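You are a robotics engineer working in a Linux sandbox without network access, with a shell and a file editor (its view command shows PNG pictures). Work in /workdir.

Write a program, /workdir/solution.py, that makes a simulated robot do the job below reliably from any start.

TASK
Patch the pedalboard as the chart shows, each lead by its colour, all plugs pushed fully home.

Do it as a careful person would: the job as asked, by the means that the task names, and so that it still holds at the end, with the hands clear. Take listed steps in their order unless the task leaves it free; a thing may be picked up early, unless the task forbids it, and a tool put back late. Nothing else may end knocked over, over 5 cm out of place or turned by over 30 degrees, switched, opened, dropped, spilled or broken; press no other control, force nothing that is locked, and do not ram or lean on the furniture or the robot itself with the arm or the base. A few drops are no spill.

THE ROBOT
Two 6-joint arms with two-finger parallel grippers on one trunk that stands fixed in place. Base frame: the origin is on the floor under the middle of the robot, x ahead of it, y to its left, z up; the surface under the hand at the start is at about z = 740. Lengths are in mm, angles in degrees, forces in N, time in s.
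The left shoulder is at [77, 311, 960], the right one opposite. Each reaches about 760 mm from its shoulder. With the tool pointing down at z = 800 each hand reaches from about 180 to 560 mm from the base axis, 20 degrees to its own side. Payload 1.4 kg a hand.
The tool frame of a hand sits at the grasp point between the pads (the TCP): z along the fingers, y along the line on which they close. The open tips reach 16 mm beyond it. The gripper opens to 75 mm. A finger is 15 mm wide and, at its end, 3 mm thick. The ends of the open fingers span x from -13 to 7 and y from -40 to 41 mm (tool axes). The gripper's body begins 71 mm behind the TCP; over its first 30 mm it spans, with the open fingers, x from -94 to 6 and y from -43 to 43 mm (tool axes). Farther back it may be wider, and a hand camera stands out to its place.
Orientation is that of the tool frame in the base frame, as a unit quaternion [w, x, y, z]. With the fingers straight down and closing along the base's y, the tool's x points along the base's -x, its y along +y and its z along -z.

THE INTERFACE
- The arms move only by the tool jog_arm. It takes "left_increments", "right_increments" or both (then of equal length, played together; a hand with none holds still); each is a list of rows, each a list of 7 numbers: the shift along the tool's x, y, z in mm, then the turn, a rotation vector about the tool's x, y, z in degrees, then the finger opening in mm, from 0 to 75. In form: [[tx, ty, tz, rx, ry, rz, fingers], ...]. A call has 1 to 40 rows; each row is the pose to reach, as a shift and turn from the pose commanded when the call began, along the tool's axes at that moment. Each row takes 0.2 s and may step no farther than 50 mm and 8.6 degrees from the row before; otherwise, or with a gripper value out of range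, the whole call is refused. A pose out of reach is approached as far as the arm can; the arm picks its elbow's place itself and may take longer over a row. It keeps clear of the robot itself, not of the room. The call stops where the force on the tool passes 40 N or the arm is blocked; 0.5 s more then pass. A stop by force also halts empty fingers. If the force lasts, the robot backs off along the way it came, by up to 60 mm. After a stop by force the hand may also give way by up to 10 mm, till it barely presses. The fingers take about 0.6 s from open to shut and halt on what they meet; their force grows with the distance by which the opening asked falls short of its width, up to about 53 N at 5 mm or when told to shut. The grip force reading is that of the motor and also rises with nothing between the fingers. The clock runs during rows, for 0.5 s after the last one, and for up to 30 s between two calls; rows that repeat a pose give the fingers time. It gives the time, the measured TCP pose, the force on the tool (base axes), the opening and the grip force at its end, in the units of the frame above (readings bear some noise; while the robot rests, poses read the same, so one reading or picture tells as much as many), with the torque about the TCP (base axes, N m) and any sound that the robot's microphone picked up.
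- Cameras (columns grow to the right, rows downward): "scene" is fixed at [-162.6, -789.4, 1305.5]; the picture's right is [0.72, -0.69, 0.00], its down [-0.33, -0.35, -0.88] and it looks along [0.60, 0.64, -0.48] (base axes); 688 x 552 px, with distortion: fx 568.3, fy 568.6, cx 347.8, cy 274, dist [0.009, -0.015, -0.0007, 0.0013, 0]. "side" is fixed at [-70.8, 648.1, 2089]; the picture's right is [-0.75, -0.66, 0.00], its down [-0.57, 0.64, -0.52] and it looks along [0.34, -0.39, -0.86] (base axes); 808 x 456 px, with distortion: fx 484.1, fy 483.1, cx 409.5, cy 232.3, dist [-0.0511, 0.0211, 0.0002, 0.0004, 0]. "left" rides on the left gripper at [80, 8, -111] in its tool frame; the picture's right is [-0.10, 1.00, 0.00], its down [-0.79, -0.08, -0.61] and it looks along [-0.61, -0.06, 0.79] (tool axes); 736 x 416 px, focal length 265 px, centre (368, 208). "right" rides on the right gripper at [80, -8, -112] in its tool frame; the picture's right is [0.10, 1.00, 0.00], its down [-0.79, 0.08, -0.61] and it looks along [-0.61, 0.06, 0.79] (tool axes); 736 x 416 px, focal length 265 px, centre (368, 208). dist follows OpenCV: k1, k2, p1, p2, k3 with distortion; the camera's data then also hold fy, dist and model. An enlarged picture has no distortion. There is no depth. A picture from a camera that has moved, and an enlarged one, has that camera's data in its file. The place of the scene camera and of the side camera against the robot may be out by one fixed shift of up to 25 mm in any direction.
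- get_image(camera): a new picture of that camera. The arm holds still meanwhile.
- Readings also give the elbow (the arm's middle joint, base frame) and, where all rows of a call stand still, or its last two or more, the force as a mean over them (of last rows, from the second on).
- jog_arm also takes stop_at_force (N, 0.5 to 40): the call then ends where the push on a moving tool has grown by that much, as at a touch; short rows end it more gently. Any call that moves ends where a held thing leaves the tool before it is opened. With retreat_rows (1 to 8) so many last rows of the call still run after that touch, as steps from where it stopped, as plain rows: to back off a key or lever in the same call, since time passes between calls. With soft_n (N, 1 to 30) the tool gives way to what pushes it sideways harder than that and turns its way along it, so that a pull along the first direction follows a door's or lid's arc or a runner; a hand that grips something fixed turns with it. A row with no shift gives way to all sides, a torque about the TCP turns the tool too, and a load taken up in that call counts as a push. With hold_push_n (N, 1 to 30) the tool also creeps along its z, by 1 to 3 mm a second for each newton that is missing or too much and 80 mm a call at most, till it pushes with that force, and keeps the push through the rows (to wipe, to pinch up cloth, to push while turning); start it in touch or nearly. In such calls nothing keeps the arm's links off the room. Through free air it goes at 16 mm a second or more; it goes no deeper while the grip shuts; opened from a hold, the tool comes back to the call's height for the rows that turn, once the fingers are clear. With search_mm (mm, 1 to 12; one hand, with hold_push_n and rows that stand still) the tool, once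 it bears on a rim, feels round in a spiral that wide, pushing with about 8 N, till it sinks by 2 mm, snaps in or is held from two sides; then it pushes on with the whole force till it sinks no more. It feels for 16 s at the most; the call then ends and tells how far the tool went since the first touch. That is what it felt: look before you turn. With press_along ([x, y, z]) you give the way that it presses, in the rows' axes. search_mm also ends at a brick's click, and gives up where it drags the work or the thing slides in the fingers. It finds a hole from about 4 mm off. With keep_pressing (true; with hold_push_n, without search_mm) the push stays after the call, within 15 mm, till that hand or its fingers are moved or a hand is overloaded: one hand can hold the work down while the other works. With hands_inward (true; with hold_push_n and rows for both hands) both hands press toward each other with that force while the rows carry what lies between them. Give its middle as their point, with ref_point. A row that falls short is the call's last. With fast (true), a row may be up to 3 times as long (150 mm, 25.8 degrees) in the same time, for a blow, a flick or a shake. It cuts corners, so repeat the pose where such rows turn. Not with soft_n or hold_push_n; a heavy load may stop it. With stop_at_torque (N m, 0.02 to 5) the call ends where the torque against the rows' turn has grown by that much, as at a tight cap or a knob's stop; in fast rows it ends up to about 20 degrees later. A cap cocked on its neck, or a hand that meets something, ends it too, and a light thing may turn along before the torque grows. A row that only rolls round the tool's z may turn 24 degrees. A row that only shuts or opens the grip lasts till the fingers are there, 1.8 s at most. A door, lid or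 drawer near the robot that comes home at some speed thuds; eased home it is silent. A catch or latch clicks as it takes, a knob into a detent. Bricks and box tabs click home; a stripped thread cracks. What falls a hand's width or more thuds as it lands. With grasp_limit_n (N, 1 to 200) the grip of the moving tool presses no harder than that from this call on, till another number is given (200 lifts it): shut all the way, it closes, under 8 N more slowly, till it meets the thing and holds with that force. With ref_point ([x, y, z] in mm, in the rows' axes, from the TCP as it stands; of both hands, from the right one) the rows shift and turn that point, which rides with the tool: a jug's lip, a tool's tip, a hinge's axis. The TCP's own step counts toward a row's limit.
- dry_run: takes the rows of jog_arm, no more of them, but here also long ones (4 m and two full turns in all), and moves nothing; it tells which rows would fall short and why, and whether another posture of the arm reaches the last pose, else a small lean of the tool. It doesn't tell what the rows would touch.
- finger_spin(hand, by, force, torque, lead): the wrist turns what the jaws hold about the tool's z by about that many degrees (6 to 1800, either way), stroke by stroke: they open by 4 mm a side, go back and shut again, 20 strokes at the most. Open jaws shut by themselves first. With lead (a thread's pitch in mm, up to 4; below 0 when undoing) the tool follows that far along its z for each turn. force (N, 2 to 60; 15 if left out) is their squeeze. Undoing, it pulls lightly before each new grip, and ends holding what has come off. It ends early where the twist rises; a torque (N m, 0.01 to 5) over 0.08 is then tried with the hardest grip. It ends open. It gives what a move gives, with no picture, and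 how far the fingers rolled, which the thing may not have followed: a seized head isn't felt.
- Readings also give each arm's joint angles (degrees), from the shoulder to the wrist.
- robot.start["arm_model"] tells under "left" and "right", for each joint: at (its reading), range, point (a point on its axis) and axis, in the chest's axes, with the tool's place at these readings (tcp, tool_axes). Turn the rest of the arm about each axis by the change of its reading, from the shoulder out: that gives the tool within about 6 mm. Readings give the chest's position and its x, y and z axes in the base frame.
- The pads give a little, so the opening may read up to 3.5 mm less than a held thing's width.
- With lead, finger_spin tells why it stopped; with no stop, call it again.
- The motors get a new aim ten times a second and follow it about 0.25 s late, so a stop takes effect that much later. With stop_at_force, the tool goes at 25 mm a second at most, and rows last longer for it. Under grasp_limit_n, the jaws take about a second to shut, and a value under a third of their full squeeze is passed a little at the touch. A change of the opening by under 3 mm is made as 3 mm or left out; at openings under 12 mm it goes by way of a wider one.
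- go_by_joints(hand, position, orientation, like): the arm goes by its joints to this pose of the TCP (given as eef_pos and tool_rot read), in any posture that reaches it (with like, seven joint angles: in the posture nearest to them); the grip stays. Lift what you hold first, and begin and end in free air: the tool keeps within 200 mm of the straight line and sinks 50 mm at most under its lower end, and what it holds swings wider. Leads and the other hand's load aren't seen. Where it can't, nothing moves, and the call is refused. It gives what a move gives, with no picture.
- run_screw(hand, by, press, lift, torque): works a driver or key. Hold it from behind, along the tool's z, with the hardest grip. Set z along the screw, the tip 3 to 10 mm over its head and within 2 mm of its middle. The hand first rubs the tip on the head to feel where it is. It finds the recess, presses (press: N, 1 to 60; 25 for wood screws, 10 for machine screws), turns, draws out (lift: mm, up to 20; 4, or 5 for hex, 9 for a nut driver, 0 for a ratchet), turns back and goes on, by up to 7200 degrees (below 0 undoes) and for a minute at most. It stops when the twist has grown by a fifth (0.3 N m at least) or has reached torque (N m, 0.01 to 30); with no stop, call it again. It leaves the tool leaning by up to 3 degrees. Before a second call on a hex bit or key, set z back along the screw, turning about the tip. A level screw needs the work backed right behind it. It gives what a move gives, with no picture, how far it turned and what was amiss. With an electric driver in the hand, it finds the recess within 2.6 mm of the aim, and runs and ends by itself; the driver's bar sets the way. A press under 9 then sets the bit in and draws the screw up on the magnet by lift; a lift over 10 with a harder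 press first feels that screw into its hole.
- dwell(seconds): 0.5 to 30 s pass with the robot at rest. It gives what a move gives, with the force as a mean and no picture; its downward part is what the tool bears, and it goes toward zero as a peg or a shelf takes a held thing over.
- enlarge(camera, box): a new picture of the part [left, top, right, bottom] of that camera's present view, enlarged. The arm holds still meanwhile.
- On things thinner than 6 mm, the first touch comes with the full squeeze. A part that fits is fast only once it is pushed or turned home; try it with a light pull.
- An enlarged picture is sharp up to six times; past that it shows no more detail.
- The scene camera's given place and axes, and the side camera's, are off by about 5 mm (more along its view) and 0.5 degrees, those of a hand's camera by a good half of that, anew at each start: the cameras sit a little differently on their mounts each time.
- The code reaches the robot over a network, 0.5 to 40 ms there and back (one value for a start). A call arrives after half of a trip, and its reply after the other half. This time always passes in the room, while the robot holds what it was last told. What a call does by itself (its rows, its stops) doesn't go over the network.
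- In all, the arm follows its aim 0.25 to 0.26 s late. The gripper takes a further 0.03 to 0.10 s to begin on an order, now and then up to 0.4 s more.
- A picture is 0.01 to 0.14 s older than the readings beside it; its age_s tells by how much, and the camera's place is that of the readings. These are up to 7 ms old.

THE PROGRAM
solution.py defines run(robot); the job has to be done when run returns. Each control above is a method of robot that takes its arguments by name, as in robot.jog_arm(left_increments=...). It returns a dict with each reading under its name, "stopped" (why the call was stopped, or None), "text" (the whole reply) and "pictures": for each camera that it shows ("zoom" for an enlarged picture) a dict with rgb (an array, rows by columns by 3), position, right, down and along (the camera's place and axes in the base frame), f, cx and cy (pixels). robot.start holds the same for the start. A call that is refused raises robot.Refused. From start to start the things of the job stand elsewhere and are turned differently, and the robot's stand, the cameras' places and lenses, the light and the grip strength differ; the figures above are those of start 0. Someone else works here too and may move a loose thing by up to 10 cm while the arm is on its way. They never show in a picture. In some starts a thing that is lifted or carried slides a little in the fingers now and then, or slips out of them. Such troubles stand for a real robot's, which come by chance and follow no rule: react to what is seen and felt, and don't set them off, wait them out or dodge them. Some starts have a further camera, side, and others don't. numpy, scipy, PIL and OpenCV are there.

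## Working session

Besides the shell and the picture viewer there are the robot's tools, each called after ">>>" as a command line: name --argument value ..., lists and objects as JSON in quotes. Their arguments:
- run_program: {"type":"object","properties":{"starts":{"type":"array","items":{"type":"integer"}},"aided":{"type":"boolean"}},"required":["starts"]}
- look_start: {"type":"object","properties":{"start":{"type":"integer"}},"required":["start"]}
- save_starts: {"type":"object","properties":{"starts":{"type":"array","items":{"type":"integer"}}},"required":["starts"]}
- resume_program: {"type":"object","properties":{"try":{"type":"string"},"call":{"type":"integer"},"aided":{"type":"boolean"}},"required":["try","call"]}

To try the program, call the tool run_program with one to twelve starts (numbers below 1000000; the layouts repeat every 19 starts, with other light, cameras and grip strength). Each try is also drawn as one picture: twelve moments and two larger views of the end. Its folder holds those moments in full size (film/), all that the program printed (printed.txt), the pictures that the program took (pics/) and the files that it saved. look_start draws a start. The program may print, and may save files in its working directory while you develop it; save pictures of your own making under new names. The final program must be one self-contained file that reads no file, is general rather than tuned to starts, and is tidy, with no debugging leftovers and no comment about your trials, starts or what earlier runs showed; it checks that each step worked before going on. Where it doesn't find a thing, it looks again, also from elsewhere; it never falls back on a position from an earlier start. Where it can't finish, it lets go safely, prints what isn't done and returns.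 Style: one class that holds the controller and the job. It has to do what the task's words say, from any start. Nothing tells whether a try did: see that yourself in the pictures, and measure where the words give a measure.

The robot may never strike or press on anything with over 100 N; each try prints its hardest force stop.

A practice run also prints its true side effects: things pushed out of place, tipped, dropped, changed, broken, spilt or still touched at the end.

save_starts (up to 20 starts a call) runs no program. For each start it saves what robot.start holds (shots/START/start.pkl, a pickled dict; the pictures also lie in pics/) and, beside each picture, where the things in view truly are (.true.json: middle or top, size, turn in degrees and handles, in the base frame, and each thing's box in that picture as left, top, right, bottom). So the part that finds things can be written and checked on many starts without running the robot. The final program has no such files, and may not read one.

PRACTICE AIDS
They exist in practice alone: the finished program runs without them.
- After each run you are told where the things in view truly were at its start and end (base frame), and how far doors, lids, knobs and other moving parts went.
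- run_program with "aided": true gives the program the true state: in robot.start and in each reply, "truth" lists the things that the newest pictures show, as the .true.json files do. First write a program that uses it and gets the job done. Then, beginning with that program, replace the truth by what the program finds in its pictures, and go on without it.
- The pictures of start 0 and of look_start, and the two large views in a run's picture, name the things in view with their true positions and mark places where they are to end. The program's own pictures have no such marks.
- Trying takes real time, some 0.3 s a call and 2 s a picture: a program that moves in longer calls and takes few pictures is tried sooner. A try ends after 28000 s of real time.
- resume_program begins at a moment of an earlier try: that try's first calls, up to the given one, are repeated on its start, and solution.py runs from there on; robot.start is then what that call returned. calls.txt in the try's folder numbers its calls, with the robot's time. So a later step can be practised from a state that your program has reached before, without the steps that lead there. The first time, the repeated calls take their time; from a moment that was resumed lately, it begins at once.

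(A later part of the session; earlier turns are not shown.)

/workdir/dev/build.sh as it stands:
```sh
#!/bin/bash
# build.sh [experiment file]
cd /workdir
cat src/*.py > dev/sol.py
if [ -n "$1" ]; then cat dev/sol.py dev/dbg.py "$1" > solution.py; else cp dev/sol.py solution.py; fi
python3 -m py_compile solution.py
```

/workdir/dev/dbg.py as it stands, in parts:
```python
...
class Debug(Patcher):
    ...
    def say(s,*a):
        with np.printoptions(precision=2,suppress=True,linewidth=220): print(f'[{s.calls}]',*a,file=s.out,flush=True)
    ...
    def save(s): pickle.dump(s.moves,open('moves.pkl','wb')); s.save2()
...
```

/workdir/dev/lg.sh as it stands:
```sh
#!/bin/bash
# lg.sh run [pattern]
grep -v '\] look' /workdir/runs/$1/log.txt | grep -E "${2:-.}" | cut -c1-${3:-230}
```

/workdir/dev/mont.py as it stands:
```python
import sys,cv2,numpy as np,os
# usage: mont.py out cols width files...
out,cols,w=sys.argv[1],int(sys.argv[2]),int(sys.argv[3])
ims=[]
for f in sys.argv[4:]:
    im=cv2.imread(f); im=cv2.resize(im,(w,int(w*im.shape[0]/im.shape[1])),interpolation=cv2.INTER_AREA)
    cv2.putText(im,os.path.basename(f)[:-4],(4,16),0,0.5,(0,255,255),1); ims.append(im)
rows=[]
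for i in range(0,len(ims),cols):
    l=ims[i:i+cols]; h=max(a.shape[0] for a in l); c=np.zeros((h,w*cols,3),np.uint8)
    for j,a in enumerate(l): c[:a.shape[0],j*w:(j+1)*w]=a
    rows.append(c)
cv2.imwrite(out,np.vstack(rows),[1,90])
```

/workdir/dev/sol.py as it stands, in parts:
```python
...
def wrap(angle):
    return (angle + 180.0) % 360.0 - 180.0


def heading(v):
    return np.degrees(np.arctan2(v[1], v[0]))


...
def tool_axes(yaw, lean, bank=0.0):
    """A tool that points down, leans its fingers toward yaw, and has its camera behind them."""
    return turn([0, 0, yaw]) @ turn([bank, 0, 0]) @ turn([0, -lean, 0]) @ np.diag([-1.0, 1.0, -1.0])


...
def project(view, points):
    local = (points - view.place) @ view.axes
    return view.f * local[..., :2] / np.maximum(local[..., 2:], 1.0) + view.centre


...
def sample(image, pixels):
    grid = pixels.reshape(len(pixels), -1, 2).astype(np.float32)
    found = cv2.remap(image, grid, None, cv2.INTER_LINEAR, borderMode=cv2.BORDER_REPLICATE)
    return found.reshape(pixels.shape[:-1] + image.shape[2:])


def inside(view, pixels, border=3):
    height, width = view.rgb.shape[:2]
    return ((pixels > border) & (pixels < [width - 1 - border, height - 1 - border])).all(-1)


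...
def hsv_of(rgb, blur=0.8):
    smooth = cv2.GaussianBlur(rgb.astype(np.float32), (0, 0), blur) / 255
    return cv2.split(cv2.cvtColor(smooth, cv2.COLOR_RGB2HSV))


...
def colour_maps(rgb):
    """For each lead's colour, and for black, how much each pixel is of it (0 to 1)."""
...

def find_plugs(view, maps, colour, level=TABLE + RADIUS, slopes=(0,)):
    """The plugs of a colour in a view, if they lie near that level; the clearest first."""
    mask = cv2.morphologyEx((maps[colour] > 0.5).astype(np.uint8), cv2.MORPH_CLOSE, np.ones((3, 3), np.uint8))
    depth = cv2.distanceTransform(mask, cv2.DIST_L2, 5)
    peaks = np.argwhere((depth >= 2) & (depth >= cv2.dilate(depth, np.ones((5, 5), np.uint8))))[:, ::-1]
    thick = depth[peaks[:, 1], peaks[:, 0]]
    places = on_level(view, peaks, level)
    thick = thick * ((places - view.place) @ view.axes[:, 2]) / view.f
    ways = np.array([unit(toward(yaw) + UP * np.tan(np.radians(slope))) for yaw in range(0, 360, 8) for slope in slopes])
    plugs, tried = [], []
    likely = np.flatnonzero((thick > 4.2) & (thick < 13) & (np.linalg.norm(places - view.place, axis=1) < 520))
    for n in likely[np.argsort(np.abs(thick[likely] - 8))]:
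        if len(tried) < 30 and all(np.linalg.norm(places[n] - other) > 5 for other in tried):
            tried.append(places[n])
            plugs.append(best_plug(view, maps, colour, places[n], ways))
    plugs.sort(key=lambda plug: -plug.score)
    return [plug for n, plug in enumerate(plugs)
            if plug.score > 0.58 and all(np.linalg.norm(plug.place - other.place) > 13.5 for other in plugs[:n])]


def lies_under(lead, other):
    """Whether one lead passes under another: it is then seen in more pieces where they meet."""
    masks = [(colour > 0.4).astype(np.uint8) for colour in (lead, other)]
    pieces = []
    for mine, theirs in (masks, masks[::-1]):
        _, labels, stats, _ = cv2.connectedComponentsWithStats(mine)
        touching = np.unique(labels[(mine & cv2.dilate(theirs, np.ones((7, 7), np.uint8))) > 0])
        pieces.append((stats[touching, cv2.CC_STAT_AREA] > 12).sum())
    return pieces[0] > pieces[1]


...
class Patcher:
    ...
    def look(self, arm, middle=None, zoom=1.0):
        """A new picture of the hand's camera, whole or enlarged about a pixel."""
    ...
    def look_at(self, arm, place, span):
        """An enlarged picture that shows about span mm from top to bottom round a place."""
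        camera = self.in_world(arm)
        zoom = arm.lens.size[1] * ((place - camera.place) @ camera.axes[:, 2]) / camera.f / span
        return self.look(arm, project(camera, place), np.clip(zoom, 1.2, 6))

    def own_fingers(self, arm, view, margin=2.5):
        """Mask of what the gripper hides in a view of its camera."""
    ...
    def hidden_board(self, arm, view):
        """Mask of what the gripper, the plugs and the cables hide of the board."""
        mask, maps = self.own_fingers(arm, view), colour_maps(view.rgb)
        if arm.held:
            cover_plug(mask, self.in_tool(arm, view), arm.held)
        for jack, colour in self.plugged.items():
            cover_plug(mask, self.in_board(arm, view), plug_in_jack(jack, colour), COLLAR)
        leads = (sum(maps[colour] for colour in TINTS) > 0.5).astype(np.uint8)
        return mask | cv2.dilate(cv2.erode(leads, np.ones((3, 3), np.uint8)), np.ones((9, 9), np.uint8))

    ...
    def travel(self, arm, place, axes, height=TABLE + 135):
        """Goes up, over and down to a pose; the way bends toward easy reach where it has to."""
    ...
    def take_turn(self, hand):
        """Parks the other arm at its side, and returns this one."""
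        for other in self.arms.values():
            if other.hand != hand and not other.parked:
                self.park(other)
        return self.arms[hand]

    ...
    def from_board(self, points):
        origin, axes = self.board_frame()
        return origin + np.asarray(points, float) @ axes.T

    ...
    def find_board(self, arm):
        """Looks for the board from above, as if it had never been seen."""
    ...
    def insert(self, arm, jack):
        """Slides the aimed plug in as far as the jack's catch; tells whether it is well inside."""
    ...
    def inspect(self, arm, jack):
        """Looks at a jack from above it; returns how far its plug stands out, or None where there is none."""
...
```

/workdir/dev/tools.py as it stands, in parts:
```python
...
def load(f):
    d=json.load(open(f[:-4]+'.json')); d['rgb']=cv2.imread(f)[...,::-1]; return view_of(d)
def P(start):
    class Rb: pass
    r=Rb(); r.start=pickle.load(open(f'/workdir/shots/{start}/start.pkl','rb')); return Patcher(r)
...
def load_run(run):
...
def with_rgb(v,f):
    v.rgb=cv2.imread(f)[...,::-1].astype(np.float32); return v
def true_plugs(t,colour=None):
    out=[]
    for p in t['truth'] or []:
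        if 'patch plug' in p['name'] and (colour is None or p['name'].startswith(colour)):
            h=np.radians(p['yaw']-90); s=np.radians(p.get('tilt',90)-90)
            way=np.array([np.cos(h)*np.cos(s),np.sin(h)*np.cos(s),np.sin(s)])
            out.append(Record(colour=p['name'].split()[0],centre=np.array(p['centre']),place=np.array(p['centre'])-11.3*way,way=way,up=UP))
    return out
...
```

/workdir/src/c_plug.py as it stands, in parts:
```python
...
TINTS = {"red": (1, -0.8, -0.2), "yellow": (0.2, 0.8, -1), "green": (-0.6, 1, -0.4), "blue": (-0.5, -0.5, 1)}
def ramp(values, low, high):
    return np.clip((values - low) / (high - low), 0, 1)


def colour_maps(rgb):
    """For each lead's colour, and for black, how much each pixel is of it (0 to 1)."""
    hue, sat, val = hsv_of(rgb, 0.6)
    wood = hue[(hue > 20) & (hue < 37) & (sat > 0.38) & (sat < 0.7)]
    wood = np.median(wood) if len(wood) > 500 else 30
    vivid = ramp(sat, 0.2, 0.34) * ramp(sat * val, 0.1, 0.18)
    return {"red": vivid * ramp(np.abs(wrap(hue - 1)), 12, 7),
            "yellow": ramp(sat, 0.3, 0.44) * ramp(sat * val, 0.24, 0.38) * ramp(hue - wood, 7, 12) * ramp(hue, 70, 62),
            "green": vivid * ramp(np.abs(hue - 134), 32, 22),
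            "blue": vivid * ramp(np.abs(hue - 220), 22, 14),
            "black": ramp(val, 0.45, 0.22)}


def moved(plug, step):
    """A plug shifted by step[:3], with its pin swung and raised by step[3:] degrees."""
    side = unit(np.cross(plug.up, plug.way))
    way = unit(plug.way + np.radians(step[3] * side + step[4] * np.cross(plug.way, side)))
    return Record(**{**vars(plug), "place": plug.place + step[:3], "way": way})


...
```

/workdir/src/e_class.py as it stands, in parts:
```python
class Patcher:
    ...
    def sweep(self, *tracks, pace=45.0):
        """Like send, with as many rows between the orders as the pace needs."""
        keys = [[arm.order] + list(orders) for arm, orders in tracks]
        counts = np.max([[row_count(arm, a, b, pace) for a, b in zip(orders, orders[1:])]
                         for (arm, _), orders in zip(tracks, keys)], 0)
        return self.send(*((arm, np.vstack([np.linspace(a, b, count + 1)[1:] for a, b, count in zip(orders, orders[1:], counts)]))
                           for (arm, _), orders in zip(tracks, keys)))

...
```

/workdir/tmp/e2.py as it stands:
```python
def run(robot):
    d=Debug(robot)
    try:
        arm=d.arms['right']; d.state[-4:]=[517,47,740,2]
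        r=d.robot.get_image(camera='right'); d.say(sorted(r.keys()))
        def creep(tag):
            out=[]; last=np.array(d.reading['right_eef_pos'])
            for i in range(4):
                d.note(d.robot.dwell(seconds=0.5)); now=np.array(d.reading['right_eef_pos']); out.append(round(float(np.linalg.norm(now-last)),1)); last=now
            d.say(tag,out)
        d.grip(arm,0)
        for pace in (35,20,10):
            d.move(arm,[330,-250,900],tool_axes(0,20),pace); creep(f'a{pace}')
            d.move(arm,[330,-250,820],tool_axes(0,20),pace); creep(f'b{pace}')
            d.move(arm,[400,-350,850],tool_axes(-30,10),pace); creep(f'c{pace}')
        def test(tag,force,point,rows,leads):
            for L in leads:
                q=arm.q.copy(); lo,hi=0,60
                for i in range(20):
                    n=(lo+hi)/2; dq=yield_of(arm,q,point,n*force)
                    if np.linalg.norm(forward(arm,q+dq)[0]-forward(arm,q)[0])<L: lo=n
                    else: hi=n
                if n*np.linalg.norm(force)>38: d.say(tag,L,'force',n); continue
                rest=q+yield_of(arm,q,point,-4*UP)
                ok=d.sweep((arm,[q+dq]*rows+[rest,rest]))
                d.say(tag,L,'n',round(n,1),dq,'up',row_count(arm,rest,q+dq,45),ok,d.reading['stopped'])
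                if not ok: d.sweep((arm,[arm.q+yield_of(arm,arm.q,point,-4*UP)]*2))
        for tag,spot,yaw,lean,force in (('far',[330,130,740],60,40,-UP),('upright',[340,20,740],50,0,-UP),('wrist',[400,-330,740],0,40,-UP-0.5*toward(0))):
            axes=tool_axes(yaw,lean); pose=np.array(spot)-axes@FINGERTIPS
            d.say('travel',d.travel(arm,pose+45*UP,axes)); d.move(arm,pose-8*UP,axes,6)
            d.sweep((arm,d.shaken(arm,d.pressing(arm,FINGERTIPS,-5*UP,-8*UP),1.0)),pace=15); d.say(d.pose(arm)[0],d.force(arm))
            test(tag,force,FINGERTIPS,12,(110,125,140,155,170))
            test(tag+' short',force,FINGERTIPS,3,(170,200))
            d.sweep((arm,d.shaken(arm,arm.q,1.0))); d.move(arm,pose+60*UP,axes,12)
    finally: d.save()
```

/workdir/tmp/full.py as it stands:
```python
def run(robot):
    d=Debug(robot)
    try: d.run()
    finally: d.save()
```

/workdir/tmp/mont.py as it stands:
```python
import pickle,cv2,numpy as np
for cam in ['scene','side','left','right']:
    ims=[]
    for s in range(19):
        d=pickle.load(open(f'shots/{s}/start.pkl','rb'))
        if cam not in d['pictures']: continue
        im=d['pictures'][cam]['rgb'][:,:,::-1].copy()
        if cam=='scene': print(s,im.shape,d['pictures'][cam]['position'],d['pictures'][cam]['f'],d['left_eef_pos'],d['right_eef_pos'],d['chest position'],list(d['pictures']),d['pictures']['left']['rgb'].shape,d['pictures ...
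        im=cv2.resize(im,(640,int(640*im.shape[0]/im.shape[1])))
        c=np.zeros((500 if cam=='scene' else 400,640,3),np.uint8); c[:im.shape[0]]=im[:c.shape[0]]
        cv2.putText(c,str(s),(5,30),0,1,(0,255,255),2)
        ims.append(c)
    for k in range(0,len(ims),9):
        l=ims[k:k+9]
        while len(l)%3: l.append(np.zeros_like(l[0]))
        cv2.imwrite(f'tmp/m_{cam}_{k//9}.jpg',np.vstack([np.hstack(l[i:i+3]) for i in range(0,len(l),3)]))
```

>>> run_program --starts '[14]' --aided true

```text
start 14: the program ran to its end; ended at 91 s after 58 calls; force stops 0; side effects: none; picture: runs/025_start14/film.png
truly, at the start (base frame, mm): red pedal lead middle [547.0, 594.0, 743.0]; red patch plug middle [437.0, 606.0, 747.0], turned -85.0 degrees; red patch plug middle [440.0, 564.0, 747.0], turned -85.0 degrees; yellow pedal lead middle [653.0, -281.0, 743.0]; yellow patch plug middle [544.0, -305.0, 747.0], turned -67.0 degrees; yellow patch plug middle [561.0, -343.0, 747.0], turned -67.0 degrees; green pedal lead middle [492.0, -426.0, 743.0]; green patch plug middle [394.0, -479.0, 747.0], turned -50.0 degrees; green patch plug middle [421.0, -512.0, 747.0], turned -51.0 degrees; blue pedal lead middle [536.0, 495.0, 743.0]; blue patch plug middle [425.0, 500.0, 747.0], turned -81.0 degrees; blue patch plug middle [431.0, 458.0, 747.0], turned -81.0 degrees; pedalboard middle [517.0, 47.0, 789.0], turned -88.0 degrees; patching work board middle [502.0, 47.0, 751.0], turned -88.0 degrees
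truly, at the end (base frame, mm): red pedal lead middle [547.0, 594.0, 743.0]; red patch plug middle [437.0, 606.0, 747.0], turned -85.0 degrees; red patch plug middle [440.0, 564.0, 747.0], turned -85.0 degrees; yellow pedal lead middle [653.0, -281.0, 743.0]; yellow patch plug middle [544.0, -305.0, 747.0], turned -67.0 degrees; yellow patch plug middle [561.0, -343.0, 747.0], turned -67.0 degrees; green pedal lead middle [492.0, -426.0, 743.0]; green patch plug middle [394.0, -479.0, 747.0], turned -50.0 degrees; green patch plug middle [421.0, -512.0, 747.0], turned -51.0 degrees; blue pedal lead middle [536.0, 495.0, 743.0]; blue patch plug middle [425.0, 500.0, 747.0], turned -81.0 degrees; blue patch plug middle [431.0, 458.0, 747.0], turned -81.0 degrees; pedalboard middle [517.0, 47.0, 789.0], turned -88.0 degrees; patching work board middle [502.0, 47.0, 751.0], turned -88.0 degrees
```

```bash
cd /workdir && dev/lg.sh 025_start14 . 260 | grep -v '\] stop'
```

```text
[1] ['pictures', 'stopped', 'taken', 'text', 'truth']
[7] a35 [6.6, 0.1, 0.1, 0.1]
[12] b35 [9.1, 0.1, 0.1, 0.1]
[17] c35 [4.8, 0.2, 0.1, 0.1]
[22] a20 [2.4, 0.1, 0.1, 0.1]
[27] b20 [6.2, 0.1, 0.1, 0.1]
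[32] c20 [6.0, 0.1, 0.2, 0.1]
[37] a10 [1.1, 0.1, 0.1, 0.1]
[42] b10 [2.9, 0.1, 0.2, 0.2]
[47] c10 [3.2, 0.1, 0.1, 0.1]
[48] NOTE ['right hand out of reach, approached as far as the arm can: row 21 (row 21: the arm would meet the other arm; short by 17.0 mm and 3.0 degrees)']
[48] travel True
[49] NOTE ['right hand out of reach, approached as far as the arm can: row 30 (row 30: the arm would meet the other arm; short by 5.0 mm and 0.0 degrees)']
[50] [326.17  -4.51 984.32] [0.4 1.  3.8]
[51] NOTE ['right hand out of reach, approached as far as the arm can: row 4 (row 4: joint 4 at its end (1 is at the shoulder); short by 8.0 mm and 1.0 degrees)']
[51] far 110 n 24.7 [ 0.    6.78  6.03 11.42 -2.02  0.07] up 3 True None
[51] far 125 force 59.999942779541016
[51] far 140 force 59.999942779541016
[51] far 155 force 59.999942779541016
[51] far 170 force 59.999942779541016
[51] far short 170 force 59.999942779541016
[51] far short 200 force 59.999942779541016
[52] NOTE ['right hand out of reach, approached as far as the arm can: row 1 (row 1: joint 4 at its end (1 is at the shoulder); short by 33.0 mm and 7.0 degrees)']
[53] NOTE ['right hand out of reach, approached as far as the arm can: row 21 (row 21: the arm would meet the other arm; short by 12.0 mm and 2.0 degrees)']
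[54] NOTE ['right hand out of reach, approached as far as the arm can: row 6 (row 6: joint 4 at its end (1 is at the shoulder); short by 14.0 mm and 5.0 degrees)']
[54] travel True
[55] NOTE ['right hand out of reach, approached as far as the arm can: row 1 (row 1: joint 4 at its end (1 is at the shoulder); short by 13.0 mm and 1.0 degrees)']
[55] [ 215.61  -32.41 1003.55] [-2.7 -7.2 -4.6]
[55] upright 110 force 56.015567779541016
[55] upright 125 force 59.999942779541016
[55] upright 140 force 59.999942779541016
[55] upright 155 force 59.999942779541016
[55] upright 170 force 59.999942779541016
[55] upright short 170 force 59.999942779541016
[55] upright short 200 force 59.999942779541016
[56] NOTE ['right hand out of reach, approached as far as the arm can: row 1 (row 1: joint 4 at its end (1 is at the shoulder); short by 18.0 mm and 1.0 degrees)']
[56] travel False
[57] NOTE ['right hand out of reach, approached as far as the arm can: row 4 (row 4: joint 4 at its end (1 is at the shoulder); short by 4.0 mm and 3.0 degrees)']
[57] [208.62 -31.75 976.14] [0.2 0.1 1.9]
[57] wrist 110 force 46.65658950805664
[57] wrist 125 force 53.84988784790039
[57] wrist 140 force 59.999942779541016
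[57] wrist 155 force 59.999942779541016
[57] wrist 170 force 59.999942779541016
[57] wrist short 170 force 59.999942779541016
[57] wrist short 200 force 59.999942779541016
[58] NOTE ['right hand out of reach, approached as far as the arm can: row 1 (row 1: joint 4 at its end (1 is at the shoulder); short by 10.0 mm and 4.0 degrees)']
```

```bash
cd /workdir && python3 - <<'E'
import re
s=open('src/e_class.py').read()
s=s.replace('''        """Like send, with as many rows between the orders as the pace needs."""
        keys = [[arm.order] + list(orders) for arm, orders in tracks]''','''        """Like send, with as many rows between the orders as the pace needs, and time to come to rest."""
        keys = [[arm.order] + list(orders) + [orders[-1]] * 3 for arm, orders in tracks]''')
open('src/e_class.py','w').write(s)
s=open('tmp/e2.py').read()
s=s.replace("r=d.robot.get_image(camera='right'); d.say(sorted(r.keys()))","d.take_turn('right')").replace("for pace in (35,20,10):","for pace in (35,):").replace("[330,130,740],60,40","[400,130,740],55,40").replace("[340,20,740],50,0","[380,0,740],45,0").replace("range(4):","range(2):")
open('tmp/e2.py','w').write(s)
E
dev/build.sh tmp/e2.py
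```

```text
(no output)
```

>>> run_program --starts '[3]' --aided true

```text
start 3: the program ran to its end; ended at 107 s after 42 calls; force stops 1, the hardest at 51 N; side effects: none; picture: runs/026_start3/film.png
truly, at the start (base frame, mm): red pedal lead middle [526.0, 519.0, 744.0]; red patch plug middle [422.0, 558.0, 747.0], turned -100.0 degrees; red patch plug middle [415.0, 517.0, 748.0], turned -100.0 degrees; yellow pedal lead middle [600.0, -340.0, 743.0]; yellow patch plug middle [490.0, -355.0, 747.0], turned -71.0 degrees; yellow patch plug middle [503.0, -395.0, 747.0], turned -71.0 degrees; green pedal lead middle [387.0, -512.0, 743.0]; green patch plug middle [286.0, -468.0, 747.0], turned -102.0 degrees; green patch plug middle [276.0, -509.0, 747.0], turned -103.0 degrees; blue pedal lead middle [406.0, 495.0, 743.0]; blue patch plug middle [299.0, 465.0, 747.0], turned -64.0 degrees; blue patch plug middle [318.0, 428.0, 747.0], turned -64.0 degrees; pedalboard middle [478.0, -53.0, 789.0], turned -86.0 degrees; patching work board middle [463.0, -54.0, 751.0], turned -86.0 degrees
truly, at the end (base frame, mm): red pedal lead middle [526.0, 519.0, 744.0]; red patch plug middle [422.0, 558.0, 747.0], turned -100.0 degrees; red patch plug middle [415.0, 517.0, 748.0], turned -100.0 degrees; yellow pedal lead middle [600.0, -340.0, 743.0]; yellow patch plug middle [490.0, -355.0, 747.0], turned -71.0 degrees; yellow patch plug middle [503.0, -395.0, 747.0], turned -71.0 degrees; green pedal lead middle [387.0, -512.0, 743.0]; green patch plug middle [286.0, -468.0, 747.0], turned -102.0 degrees; green patch plug middle [276.0, -509.0, 747.0], turned -103.0 degrees; blue pedal lead middle [406.0, 495.0, 743.0];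 blue patch plug middle [299.0, 465.0, 747.0], turned -64.0 degrees; blue patch plug middle [318.0, 428.0, 747.0], turned -64.0 degrees; patching work board middle [464.0, -54.0, 751.0], turned -86.0 degrees; pedalboard middle [479.0, -53.0, 789.0], turned -86.0 degrees; teal box front wall middle [367.0, -438.0, 426.0], turned to -0.0 degrees (shut 90.0, open 0.0); teal box middle [478.0, -438.0, 426.0], turned -90.0 degrees
truly, parts that move: teal box front wall turns from 90 (shut) to 0 (open) degrees: -0 at the start, -0 to -0 on the way, -0 at the end
```

```bash
cd /workdir && dev/lg.sh 026_start3 . 260 | grep -v '\] stop'
```

```text
[5] a35 [0.1, 0.1]
[8] b35 [0.1, 0.1]
[11] c35 [0.1, 0.1]
[12] travel True
[14] [397.82 121.26 765.18] [-3.5 -4.1  9.9]
[15] far 110 n 14.0 [0.   5.3  3.28 9.32 0.26 0.03] up 2 True None
[16] far 125 n 16.0 [ 0.    6.05  3.75 10.65  0.29  0.03] up 3 True None
[17] far 140 n 18.0 [ 0.    6.79  4.21 12.02  0.32  0.04] up 3 True None
[18] far 155 n 20.0 [ 0.    7.54  4.68 13.4   0.36  0.04] up 3 True None
[19] far 170 n 22.0 [ 0.    8.33  5.16 14.75  0.43  0.04] up 4 True None
[20] far short 170 n 22.1 [ 0.    8.35  5.17 14.72  0.43  0.04] up 4 True None
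[21] far short 200 n 26.3 [ 0.    9.93  6.16 17.54  0.51  0.04] up 4 True None
[24] travel True
[26] [381.     9.89 773.87] [-4.7 -3.3  5.4]
[27] upright 110 n 36.2 [ 0.   10.99  5.12 -7.7   0.32 -0.15] up 3 False stopped in row 6 (right hand): the arm was blocked (hand on something outside); the commanded pose is now the measured one
[28] upright 125 force 41.17647171020508
[28] upright 140 force 46.12295150756836
[28] upright 155 force 51.076297760009766
[28] upright 170 force 56.03788375854492
[28] upright short 170 force 56.03788375854492
[28] upright short 200 force 59.999942779541016
[31] travel True
[33] [ 382.76 -327.15  750.77] [-6.8  0.9 19.6]
[34] NOTE ["right hand out of reach, approached as far as the arm can: row 3 (row 3: the arm would meet the robot's body; short by 20.0 mm and 4.0 degrees)"]
[34] wrist 110 n 11.5 [-0.11  3.49  3.63 14.16  0.89 -0.01] up 3 True None
[35] NOTE ["right hand out of reach, approached as far as the arm can: row 1 (row 1: the arm would meet the robot's body; short by 37.0 mm and 7.0 degrees)"]
[35] wrist 125 n 13.3 [-0.13  3.99  4.15 16.13  1.03 -0.02] up 3 True None
[36] NOTE ["right hand out of reach, approached as far as the arm can: row 1 (row 1: the arm would meet the robot's body; short by 31.0 mm and 6.0 degrees)"]
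[36] wrist 140 n 14.9 [-0.14  4.48  4.67 18.14  1.16 -0.02] up 4 True None
[37] NOTE ["right hand out of reach, approached as far as the arm can: row 1 (row 1: the arm would meet the robot's body; short by 35.0 mm and 7.0 degrees)"]
[37] wrist 155 n 16.6 [-0.16  4.98  5.19 20.16  1.29 -0.03] up 4 True None
[38] NOTE ["right hand out of reach, approached as far as the arm can: row 1 (row 1: the arm would meet the robot's body; short by 38.0 mm and 7.0 degrees)"]
[38] wrist 170 n 18.3 [-0.18  5.48  5.71 22.2   1.42 -0.03] up 4 True None
[39] NOTE ["right hand out of reach, approached as far as the arm can: row 1 (row 1: the arm would meet the robot's body; short by 38.0 mm and 7.0 degrees)"]
[39] wrist short 170 n 18.3 [-0.18  5.48  5.71 22.2   1.42 -0.03] up 4 True None
[40] NOTE ["right hand out of reach, approached as far as the arm can: row 1 (row 1: the arm would meet the robot's body; short by 36.0 mm and 7.0 degrees)"]
[40] wrist short 200 n 21.7 [-0.21  6.51  6.78 26.36  1.69 -0.03] up 5 True None
```

```bash
cd /workdir && sed -n '14,22p;32,37p' runs/026_start3/calls.txt; sed -n '47,49p' runs/025_start14/calls.txt; python3 - <<'E'
import pickle
M=pickle.load(open('/workdir/runs/026_start3/moves.pkl','rb'))
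print([m['text'] for m in M if m['call']==34][0])
print([m['text'] for m in M if m['call']==27][0])
E
python3 - <<'E'
import sys; sys.path.insert(0,'/workdir/dev')
from tools import *
print(P(0).arms['left'].limits)
E
```

```text
14 29.7 s jog_arm
15 34.0 s jog_arm
16 38.8 s jog_arm
17 43.5 s jog_arm
18 48.3 s jog_arm
19 53.4 s jog_arm
20 56.8 s jog_arm
21 60.1 s jog_arm
22 62.5 s jog_arm
32 92.5 s jog_arm
33 96.0 s jog_arm
34 97.2 s jog_arm
35 98.0 s jog_arm
36 98.7 s jog_arm
37 99.4 s jog_arm
47 60.7 s dwell
48 65.5 s jog_arm
49 72.0 s jog_arm
t: 97.2
left_eef_pos: [291.3, 489.0, 969.3]
left_tool_rot: [0.11, -0.181, 0.977, 0.016]
left_contact_force: [0.1, 0.7, -0.2]
left_torque: [0.01, 0.03, 0.01]
left_gripper_width: 75.0
left_grip_force: 0.0
left_joint angles: [-39.1, 3.8, 0.0, 102.2, 62.0, 85.6, -17.8]
left_elbow: [89.0, 324.2, 1223.0]
right_eef_pos: [378.2, -326.9, 748.1]
right_tool_rot: [0.321, 0.004, 0.947, 0.0]
right_contact_force: [-1.3, 0.0, 17.9]
right_torque: [-0.04, -0.13, 0.0]
right_gripper_width: 0.2
right_grip_force: 0.7
right_joint angles: [-6.1, 23.0, 0.0, 151.0, -31.2, 86.4, -4.4]
right_elbow: [181.9, -312.9, 1203.1]
right hand out of reach, approached as far as the arm can: row 3 (row 3: the arm would meet the robot's body; short by 20.0 mm and 4.0 degrees)
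right joints allow a turn about the tool's z of: [130.0, -120.0]
chest position: [-0.3, 0.2, 959.9]
chest axes: [[1.0, 0.0, 0.0003], [0.0, 1.0, -0.0002], [-0.0003, 0.0002, 1.0]]
stops so far: 2, the hardest at 51 N
t: 78.5
left_eef_pos: [291.5, 488.9, 969.5]
left_tool_rot: [0.111, -0.181, 0.977, 0.016]
left_contact_force: [1.2, 0.2, 0.7]
left_torque: [-0.01, 0.01, 0.01]
left_gripper_width: 75.0
left_grip_force: 0.0
left_joint angles: [-39.1, 3.8, 0.0, 102.2, 62.0, 85.6, -17.8]
left_elbow: [89.0, 324.2, 1223.0]
right_eef_pos: [379.0, 11.3, 771.8]
right_tool_rot: [0.008, -0.389, 0.921, 0.013]
right_contact_force: [0.0, -0.3, 5.7]
right_torque: [0.41, -0.52, 0.06]
right_gripper_width: 0.0
right_grip_force: 42.5
right_joint angles: [44.1, 58.8, 0.0, 64.3, 55.5, 88.9, -1.7]
right_elbow: [237.1, -128.9, 1097.0]
right joints allow a turn about the tool's z of: [120.0, -120.0]
chest position: [-0.1, -0.0, 959.9]
chest axes: [[1.0, 0.0, 0.0002], [0.0, 1.0, 0.0], [-0.0002, 0.0, 1.0]]
stops so far: 1
stopped in row 6 (right hand): the arm was blocked (hand on something outside); the commanded pose is now the measured one
[[-148.  173.]
 [ -88.  118.]
 [   2.  175.]
 [ -88.   88.]
 [   2.  178.]
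 [-118.  118.]]
```

```bash
cd /workdir && dev/lg.sh 024_start14 'examine|located|lay|plan|picked|no way|stage' 170 | awk -F'[][]' '$2>=172 && $2<=245'; python3 - <<'E'
import sys; sys.path.insert(0,'/workdir/dev')
from tools import *
tr,pic=load_run('024_start14')
print([(c,os.path.basename(f)) for c,f in pic.items() if 190<c<215])
os.system('python3 dev/mont.py tmp/a.jpg 2 736 '+' '.join([f for c,f in pic.items() if 195<c<215 and 'zoom' not in f][:6]))
E
```

```text
[176] examine place=[ 564.96 -338.82  747.61] yaw=-156.22 slope=1.16 score=0.87 share=0.82
[177] examine place=[ 547.84 -301.57  747.06] yaw=-155.93 slope=3.72 score=0.6 share=0.37
[182] examine place=[ 554.14 -302.01  746.61] yaw=-156.08 slope=1.04 score=0.9 share=0.92
[182] located colour=yellow plugs=[(array([ 565., -339.,  748.]), -156), (array([ 554., -302.,  747.]), -156)] over=set()
[185] examine place=[ 570.05 -337.32  746.63] yaw=-156.32 slope=0.72 score=0.89 share=0.92
[189] examine place=[ 571.15 -337.12  747.18] yaw=-156.39 slope=0.24 score=0.89 share=0.88
[195] examine found=None
[196] picked w=13.0 F=[-0.4  0.4  1.4] place=[-1.88 -0.   10.84] way=[ 0.94  0.   -0.33] sense=-1 lean=20
[197] lay touch=[ 415.   -308.21  747.07] way=105.0 cost=0.34
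[205] examine place=[ 458.54 -205.49  748.25] yaw=-33.92 slope=-6.77 score=0.9 share=0.6
[211] located colour=yellow plugs=[(array([ 459., -205.,  748.]), -34)] over=set()
[214] examine place=[ 430.7  -500.81  748.15] yaw=-140.47 slope=2.39 score=0.9 share=0.77
[215] examine place=[ 404.99 -469.56  747.37] yaw=-140.05 slope=2.0 score=0.9 share=0.95
[215] located colour=green plugs=[(array([ 431., -501.,  748.]), -140), (array([ 405., -470.,  747.]), -140)] over=set()
[218] examine place=[ 430.49 -504.51  744.4 ] yaw=-139.77 slope=1.66 score=0.86 share=0.83
[222] examine place=[ 430.04 -504.01  746.88] yaw=-140.17 slope=0.94 score=0.85 share=0.9
[228] examine found=None
[230] picked w=13.0 F=[ 2.1 -1.1 -0.9] place=[1.95 0.   9.57] way=[ 0.94 -0.   -0.34] sense=-1 lean=20
[231] lay touch=[ 365.   -398.21  747.07] way=90.0 cost=2.93
[239] examine place=[ 402.75 -254.66  746.38] yaw=-124.7 slope=1.46 score=0.9 share=0.87
[240] examine place=[356.17 -72.31 747.23] yaw=160.6 slope=-7.79 score=0.9 share=0.93
[240] located colour=green plugs=[(array([ 403., -255.,  746.]), -125), (array([356., -72., 747.]), 161)] over=set()
[243] examine place=[ 404.24 -256.22  744.1 ] yaw=-123.97 slope=-0.02 score=0.89 share=0.9
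[(195, '226_zoom.png'), (204, '237_right.png'), (205, '238_zoom.png'), (207, '240_right.png'), (209, '242_right.png'), (211, '244_right.png'), (213, '246_right.png'), (214, '247_zoom.png')]
```

View /workdir/tmp/a.jpg

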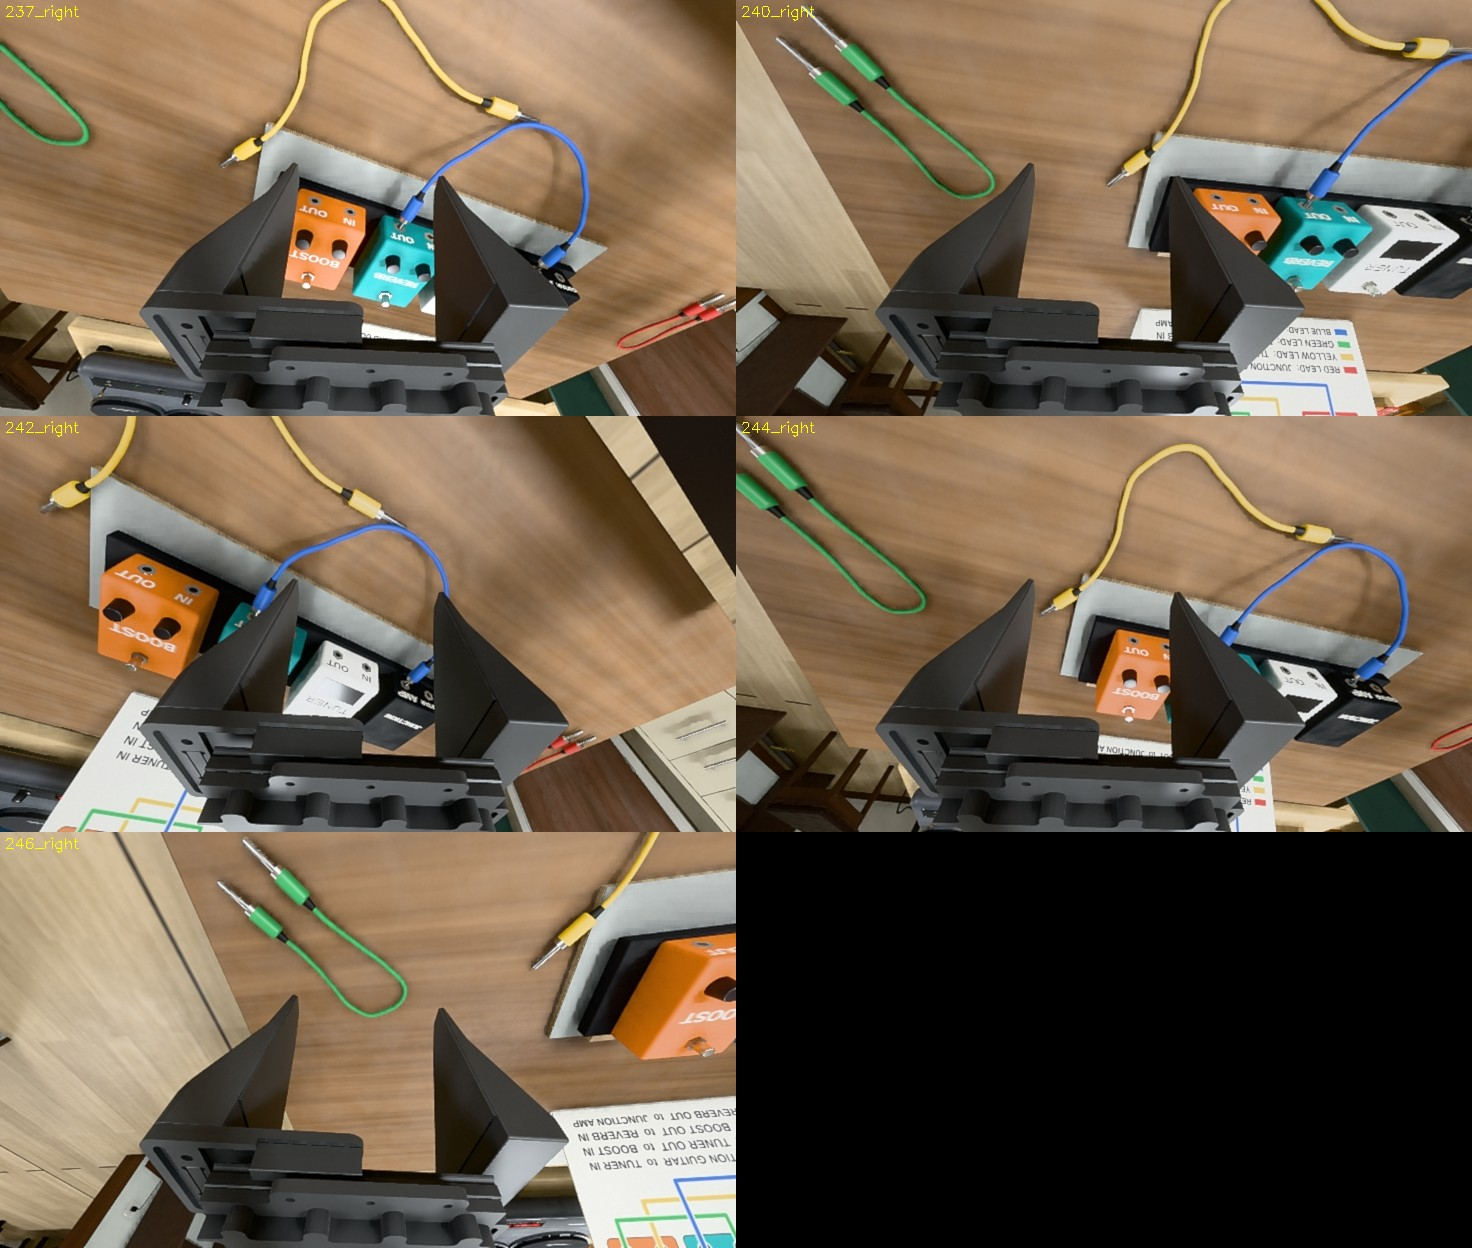

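```bash
cd /workdir && cat > tmp/fp.py <<'E'
import sys; sys.path.insert(0,'/workdir/dev')
from tools import *
tr,pic=load_run('024_start14')
ims=[]
src=open('dev/sol.py').read()
import sol
exec(src[src.index('def find_plugs'):src.index('def lies_under')].replace('plug.score > 0.58','plug.score > 0.2'),vars(sol))
for c in (204,207,209,211):
    t=[t for t in tr if t['call']==c and t['tag']=='look'][0]; v=with_rgb(t['view'],pic[c]); maps=colour_maps(v.rgb)
    print(c,[(p.place.round(),round(heading(p.way)),round(p.score,2)) for p in sol.find_plugs(v,maps,'yellow')],[(p.place.round(),round(heading(p.way))) for p in true_plugs(t,'yellow')])
    tp=max(true_plugs(t,'yellow'),key=lambda p:p.place[1]); x,y=project(v,tp.place).astype(int); y=max(y,45); x=min(x,735-45)
    a=v.rgb[y-45:y+45,x-45:x+45,::-1].astype(np.uint8); b=cv2.cvtColor((maps['yellow'][y-45:y+45,x-45:x+45]*255).astype(np.uint8),cv2.COLOR_GRAY2BGR)
    ims.append(cv2.resize(np.vstack([a,b]),None,fx=4,fy=4,interpolation=cv2.INTER_NEAREST))
    h,s,vv=hsv_of(v.rgb,0.6); X,Y=project(v,tp.place).astype(int); print(h[Y-8:Y+9:2,X].round(),s[Y-8:Y+9:2,X],vv[Y-8:Y+9:2,X])
cv2.imwrite('tmp/a.jpg',np.hstack(ims))
E
dev/build.sh tmp/full.py; python3 tmp/fp.py
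```

```text
204 [(array([ 459., -206.,  747.]), -32, np.float64(0.86)), (array([ 417., -178.,  747.]), -8, np.float64(0.35))] [(array([ 464., -210.,  749.]), -35), (array([316.,  13., 749.]), 94)]
[43. 43. 44. 44. 45. 45. 40. 31. 30.] [0.32 0.29 0.33 0.37 0.43 0.52 0.58 0.44 0.41] [0.99 1.   0.99 0.99 0.98 0.97 0.67 0.58 0.58]
207 [(array([ 457., -207.,  747.]), -32, np.float64(0.81)), (array([316., -32., 747.]), -72, np.float64(0.46)), (array([315.,   5., 747.]), 88, np.float64(0.44)), (array([308., -76., 747.]), 64, np.float64(0.29))] [(array([ 464., -210.,  749.]), -35), (array([316.,  13., 749.]), 94)]
[43. 44. 45. 46. 43. 33. 30. 30. 30.] [0.37 0.41 0.47 0.56 0.65 0.55 0.5  0.49 0.48] [0.87 0.88 0.87 0.86 0.61 0.43 0.41 0.42 0.45]
209 [(array([ 465., -209.,  747.]), -32, np.float64(0.85)), (array([ 434., -187.,  747.]), 152, np.float64(0.38)), (array([ 398., -172.,  747.]), 152, np.float64(0.34)), (array([ 421., -179.,  746.]), -8, np.float64(0.33))] [(array([ 464., -210.,  749.]), -35), (array([316.,  13., 749.]), 94)]
[45. 44. 44. 44. 43. 44. 44. 45. 43.] [0.47 0.4  0.33 0.29 0.31 0.34 0.37 0.47 0.54] [0.9  0.9  0.9  0.91 0.9  0.9  0.91 0.9  0.76]
211 [(array([ 461., -206.,  747.]), -32, np.float64(0.79))] [(array([ 464., -210.,  749.]), -35), (array([316.,  13., 749.]), 94)]
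[43. 43. 44. 44. 45. 43. 34. 31. 31.] [0.34 0.31 0.35 0.4  0.47 0.54 0.54 0.45 0.44] [0.89 0.89 0.88 0.88 0.88 0.74 0.49 0.5  0.52]
```

View /workdir/tmp/a.jpg

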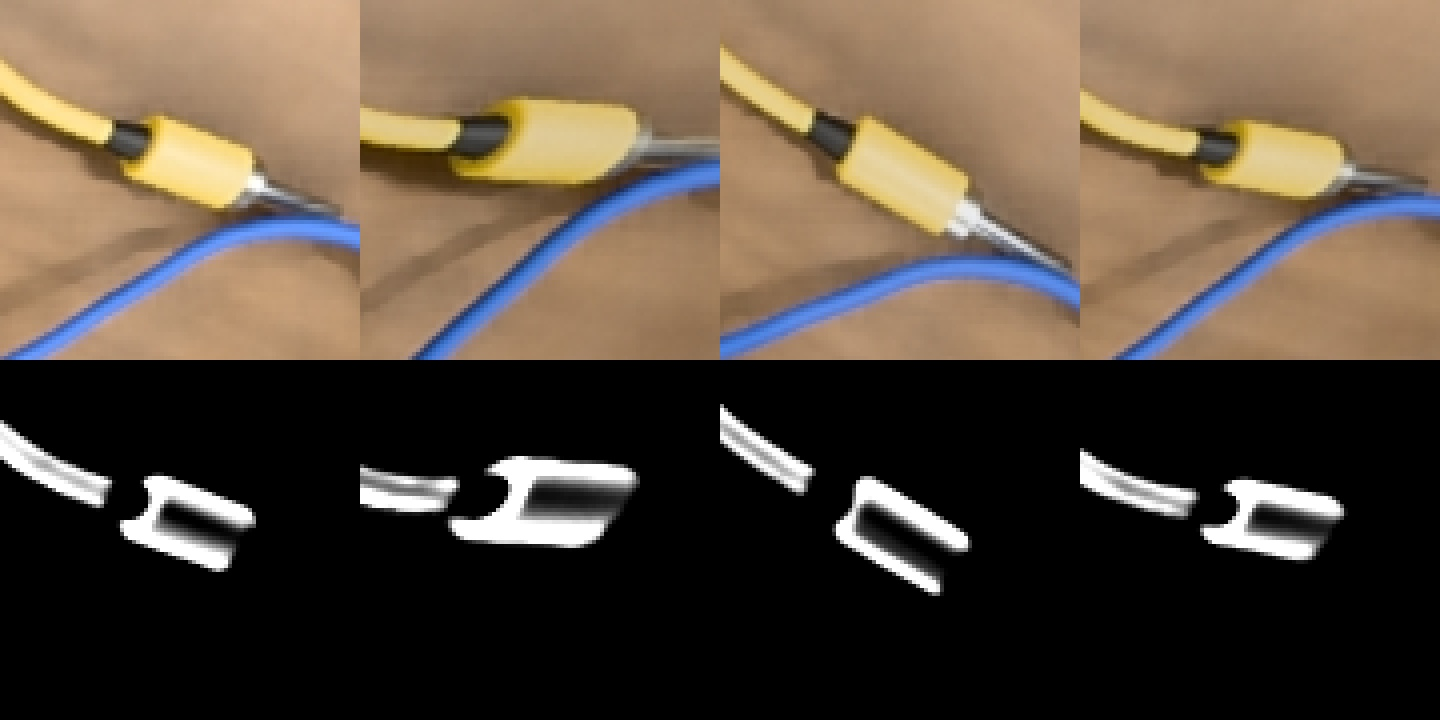

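```bash
cd /workdir && cat > tmp/evp.py <<'E'
import sys; sys.path.insert(0,'/workdir/dev')
from tools import *
import inspect
p=P(14); tot=Counter(); bad=[]
for run in sys.argv[1:]:
    try: tr,pic=load_run(run)
    except Exception as e: print(run,e); continue
    for t in tr:
        if t['tag']!='look' or t['view'].f>400 or t['call'] not in pic or not t['truth']: continue
        arm=p.arms[t['hand']]; a=t['arms'][t['hand']]
        if a['w']<60: continue
        arm.eye,arm.gaze=a['eye'],a['gaze']; p.reading[arm.hand+'_gripper_width']=a['w']
        v=with_rgb(t['view'],pic[t['call']]); hid=p.own_fingers(arm,v)
        maps=colour_maps(v if 'view' in inspect.signature(colour_maps).parameters else v.rgb)
        for c in TINTS:
            F=find_plugs(v,maps,c); T=true_plugs(t,c)
            for q in T:
                at=project(v,np.array([q.place+s*q.way for s in(-30,0,20)]))
                if q.place[2]<760 and np.linalg.norm(q.place-v.place)<340 and inside(v,at).all() and not sample(hid,at[None]).any():
                    ok=any(np.linalg.norm(project(v,f.place)-at[1])<30 and f.way@q.way>.8 for f in F); tot[c,ok]+=1
                    if not ok: bad.append((run[:3],t['call'],c))
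            for f in F:
                if not any(np.linalg.norm(project(v,f.place)-project(v,q.place))<35 for q in T): tot[c,'false']+=1; bad.append((run[:3],t['call'],c,'F',f.place.round().tolist()))
print(sorted(tot.items(),key=str)); print(bad)
E
R="005_start1* 006_start4 007_start4 008_start14 008_start4 009_start4 010_start4 011_start14 012_start14 024_start14"; R=$(cd runs; echo $R)
python3 tmp/evp.py $R
python3 - <<'E'
s=open('/workdir/src/c_plug.py').read()
a=s.index('def colour_maps'); b=s.index('def moved')
s=s[:a]+'''def colour_maps(view):
    """For each lead's colour, and for black, how much each pixel is of it (0 to 1)."""
    hue, sat, val = hsv_of(view.rgb, 0.6)
    wood = hue[(hue > 20) & (hue < 37) & (sat > 0.38) & (sat < 0.7)]
    wood = np.median(wood) if len(wood) > 500 else 30
    vivid, pale = ramp(sat, 0.2, 0.34) * ramp(sat * val, 0.1, 0.18), ramp(sat, 0.08, 0.16) * ramp(val, 0.5, 0.65)
    tests = {"red": (ramp(np.abs(wrap(hue - 1)), 12, 7), vivid),
             "yellow": (ramp(hue - wood, 7, 12) * ramp(hue, 70, 62), ramp(sat, 0.3, 0.44) * ramp(sat * val, 0.24, 0.38)),
             "green": (ramp(np.abs(hue - 134), 32, 22), vivid),
             "blue": (ramp(np.abs(hue - 220), 22, 14), vivid)}
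    maps, highlight = {"black": ramp(val, 0.45, 0.22)}, np.ones((2 * int(view.f / 36) + 1,) * 2, np.uint8)
    for colour, (match, strong) in tests.items():
        maps[colour] = match * np.maximum(strong, pale * cv2.morphologyEx(match * strong, cv2.MORPH_CLOSE, highlight))
    return maps


'''+s[b:]
open('/workdir/src/c_plug.py','w').write(s)
E
sed -i 's/colour_maps(view.rgb)/colour_maps(view)/' src/*.py; dev/build.sh tmp/full.py; python3 tmp/evp.py $R
```

```text
005_start11 [Errno 2] No such file or directory: '/workdir/runs/005_start11/trace.pkl'
005_start14 [Errno 2] No such file or directory: '/workdir/runs/005_start14/trace.pkl'
[(('blue', 'false'), 2), (('blue', True), 12), (('green', False), 10), (('green', True), 5), (('red', True), 8), (('yellow', False), 2), (('yellow', True), 17)]
[('009', 3, 'blue', 'F', [496.0, 464.0, 747.0]), ('010', 3, 'blue', 'F', [496.0, 464.0, 747.0]), ('024', 204, 'yellow'), ('024', 209, 'yellow'), ('024', 238, 'green'), ('024', 238, 'green'), ('024', 261, 'green'), ('024', 305, 'green'), ('024', 334, 'green'), ('024', 361, 'green'), ('024', 385, 'green'), ('024', 410, 'green'), ('024', 444, 'green'), ('024', 474, 'green')]
005_start11 [Errno 2] No such file or directory: '/workdir/runs/005_start11/trace.pkl'
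005_start14 [Errno 2] No such file or directory: '/workdir/runs/005_start14/trace.pkl'
[(('blue', 'false'), 2), (('blue', True), 12), (('green', False), 10), (('green', True), 5), (('red', True), 8), (('yellow', True), 19)]
[('009', 3, 'blue', 'F', [496.0, 464.0, 747.0]), ('010', 3, 'blue', 'F', [496.0, 464.0, 747.0]), ('024', 238, 'green'), ('024', 238, 'green'), ('024', 261, 'green'), ('024', 305, 'green'), ('024', 334, 'green'), ('024', 361, 'green'), ('024', 385, 'green'), ('024', 410, 'green'), ('024', 444, 'green'), ('024', 474, 'green')]
```

```bash
cd /workdir && cat > tmp/e2.py <<'E'
def run(robot):
    d=Debug(robot)
    try:
        arm=d.take_turn('left'); d.say(d.find_board(arm))
        for y,z,lean in ((90,1040,55),(160,1080,50),(0,1000,62)):
            chart=d.from_board([280,0,170]); place=np.array([430,np.clip(chart[1]+y,0,300),z])
            d.say(d.travel(arm,place,tool_axes(heading(chart-place),lean)))
            d.look(arm); d.look_at(arm,chart,380)
    finally: d.save()
E
dev/build.sh tmp/e2.py
```

```text
(no output)
```

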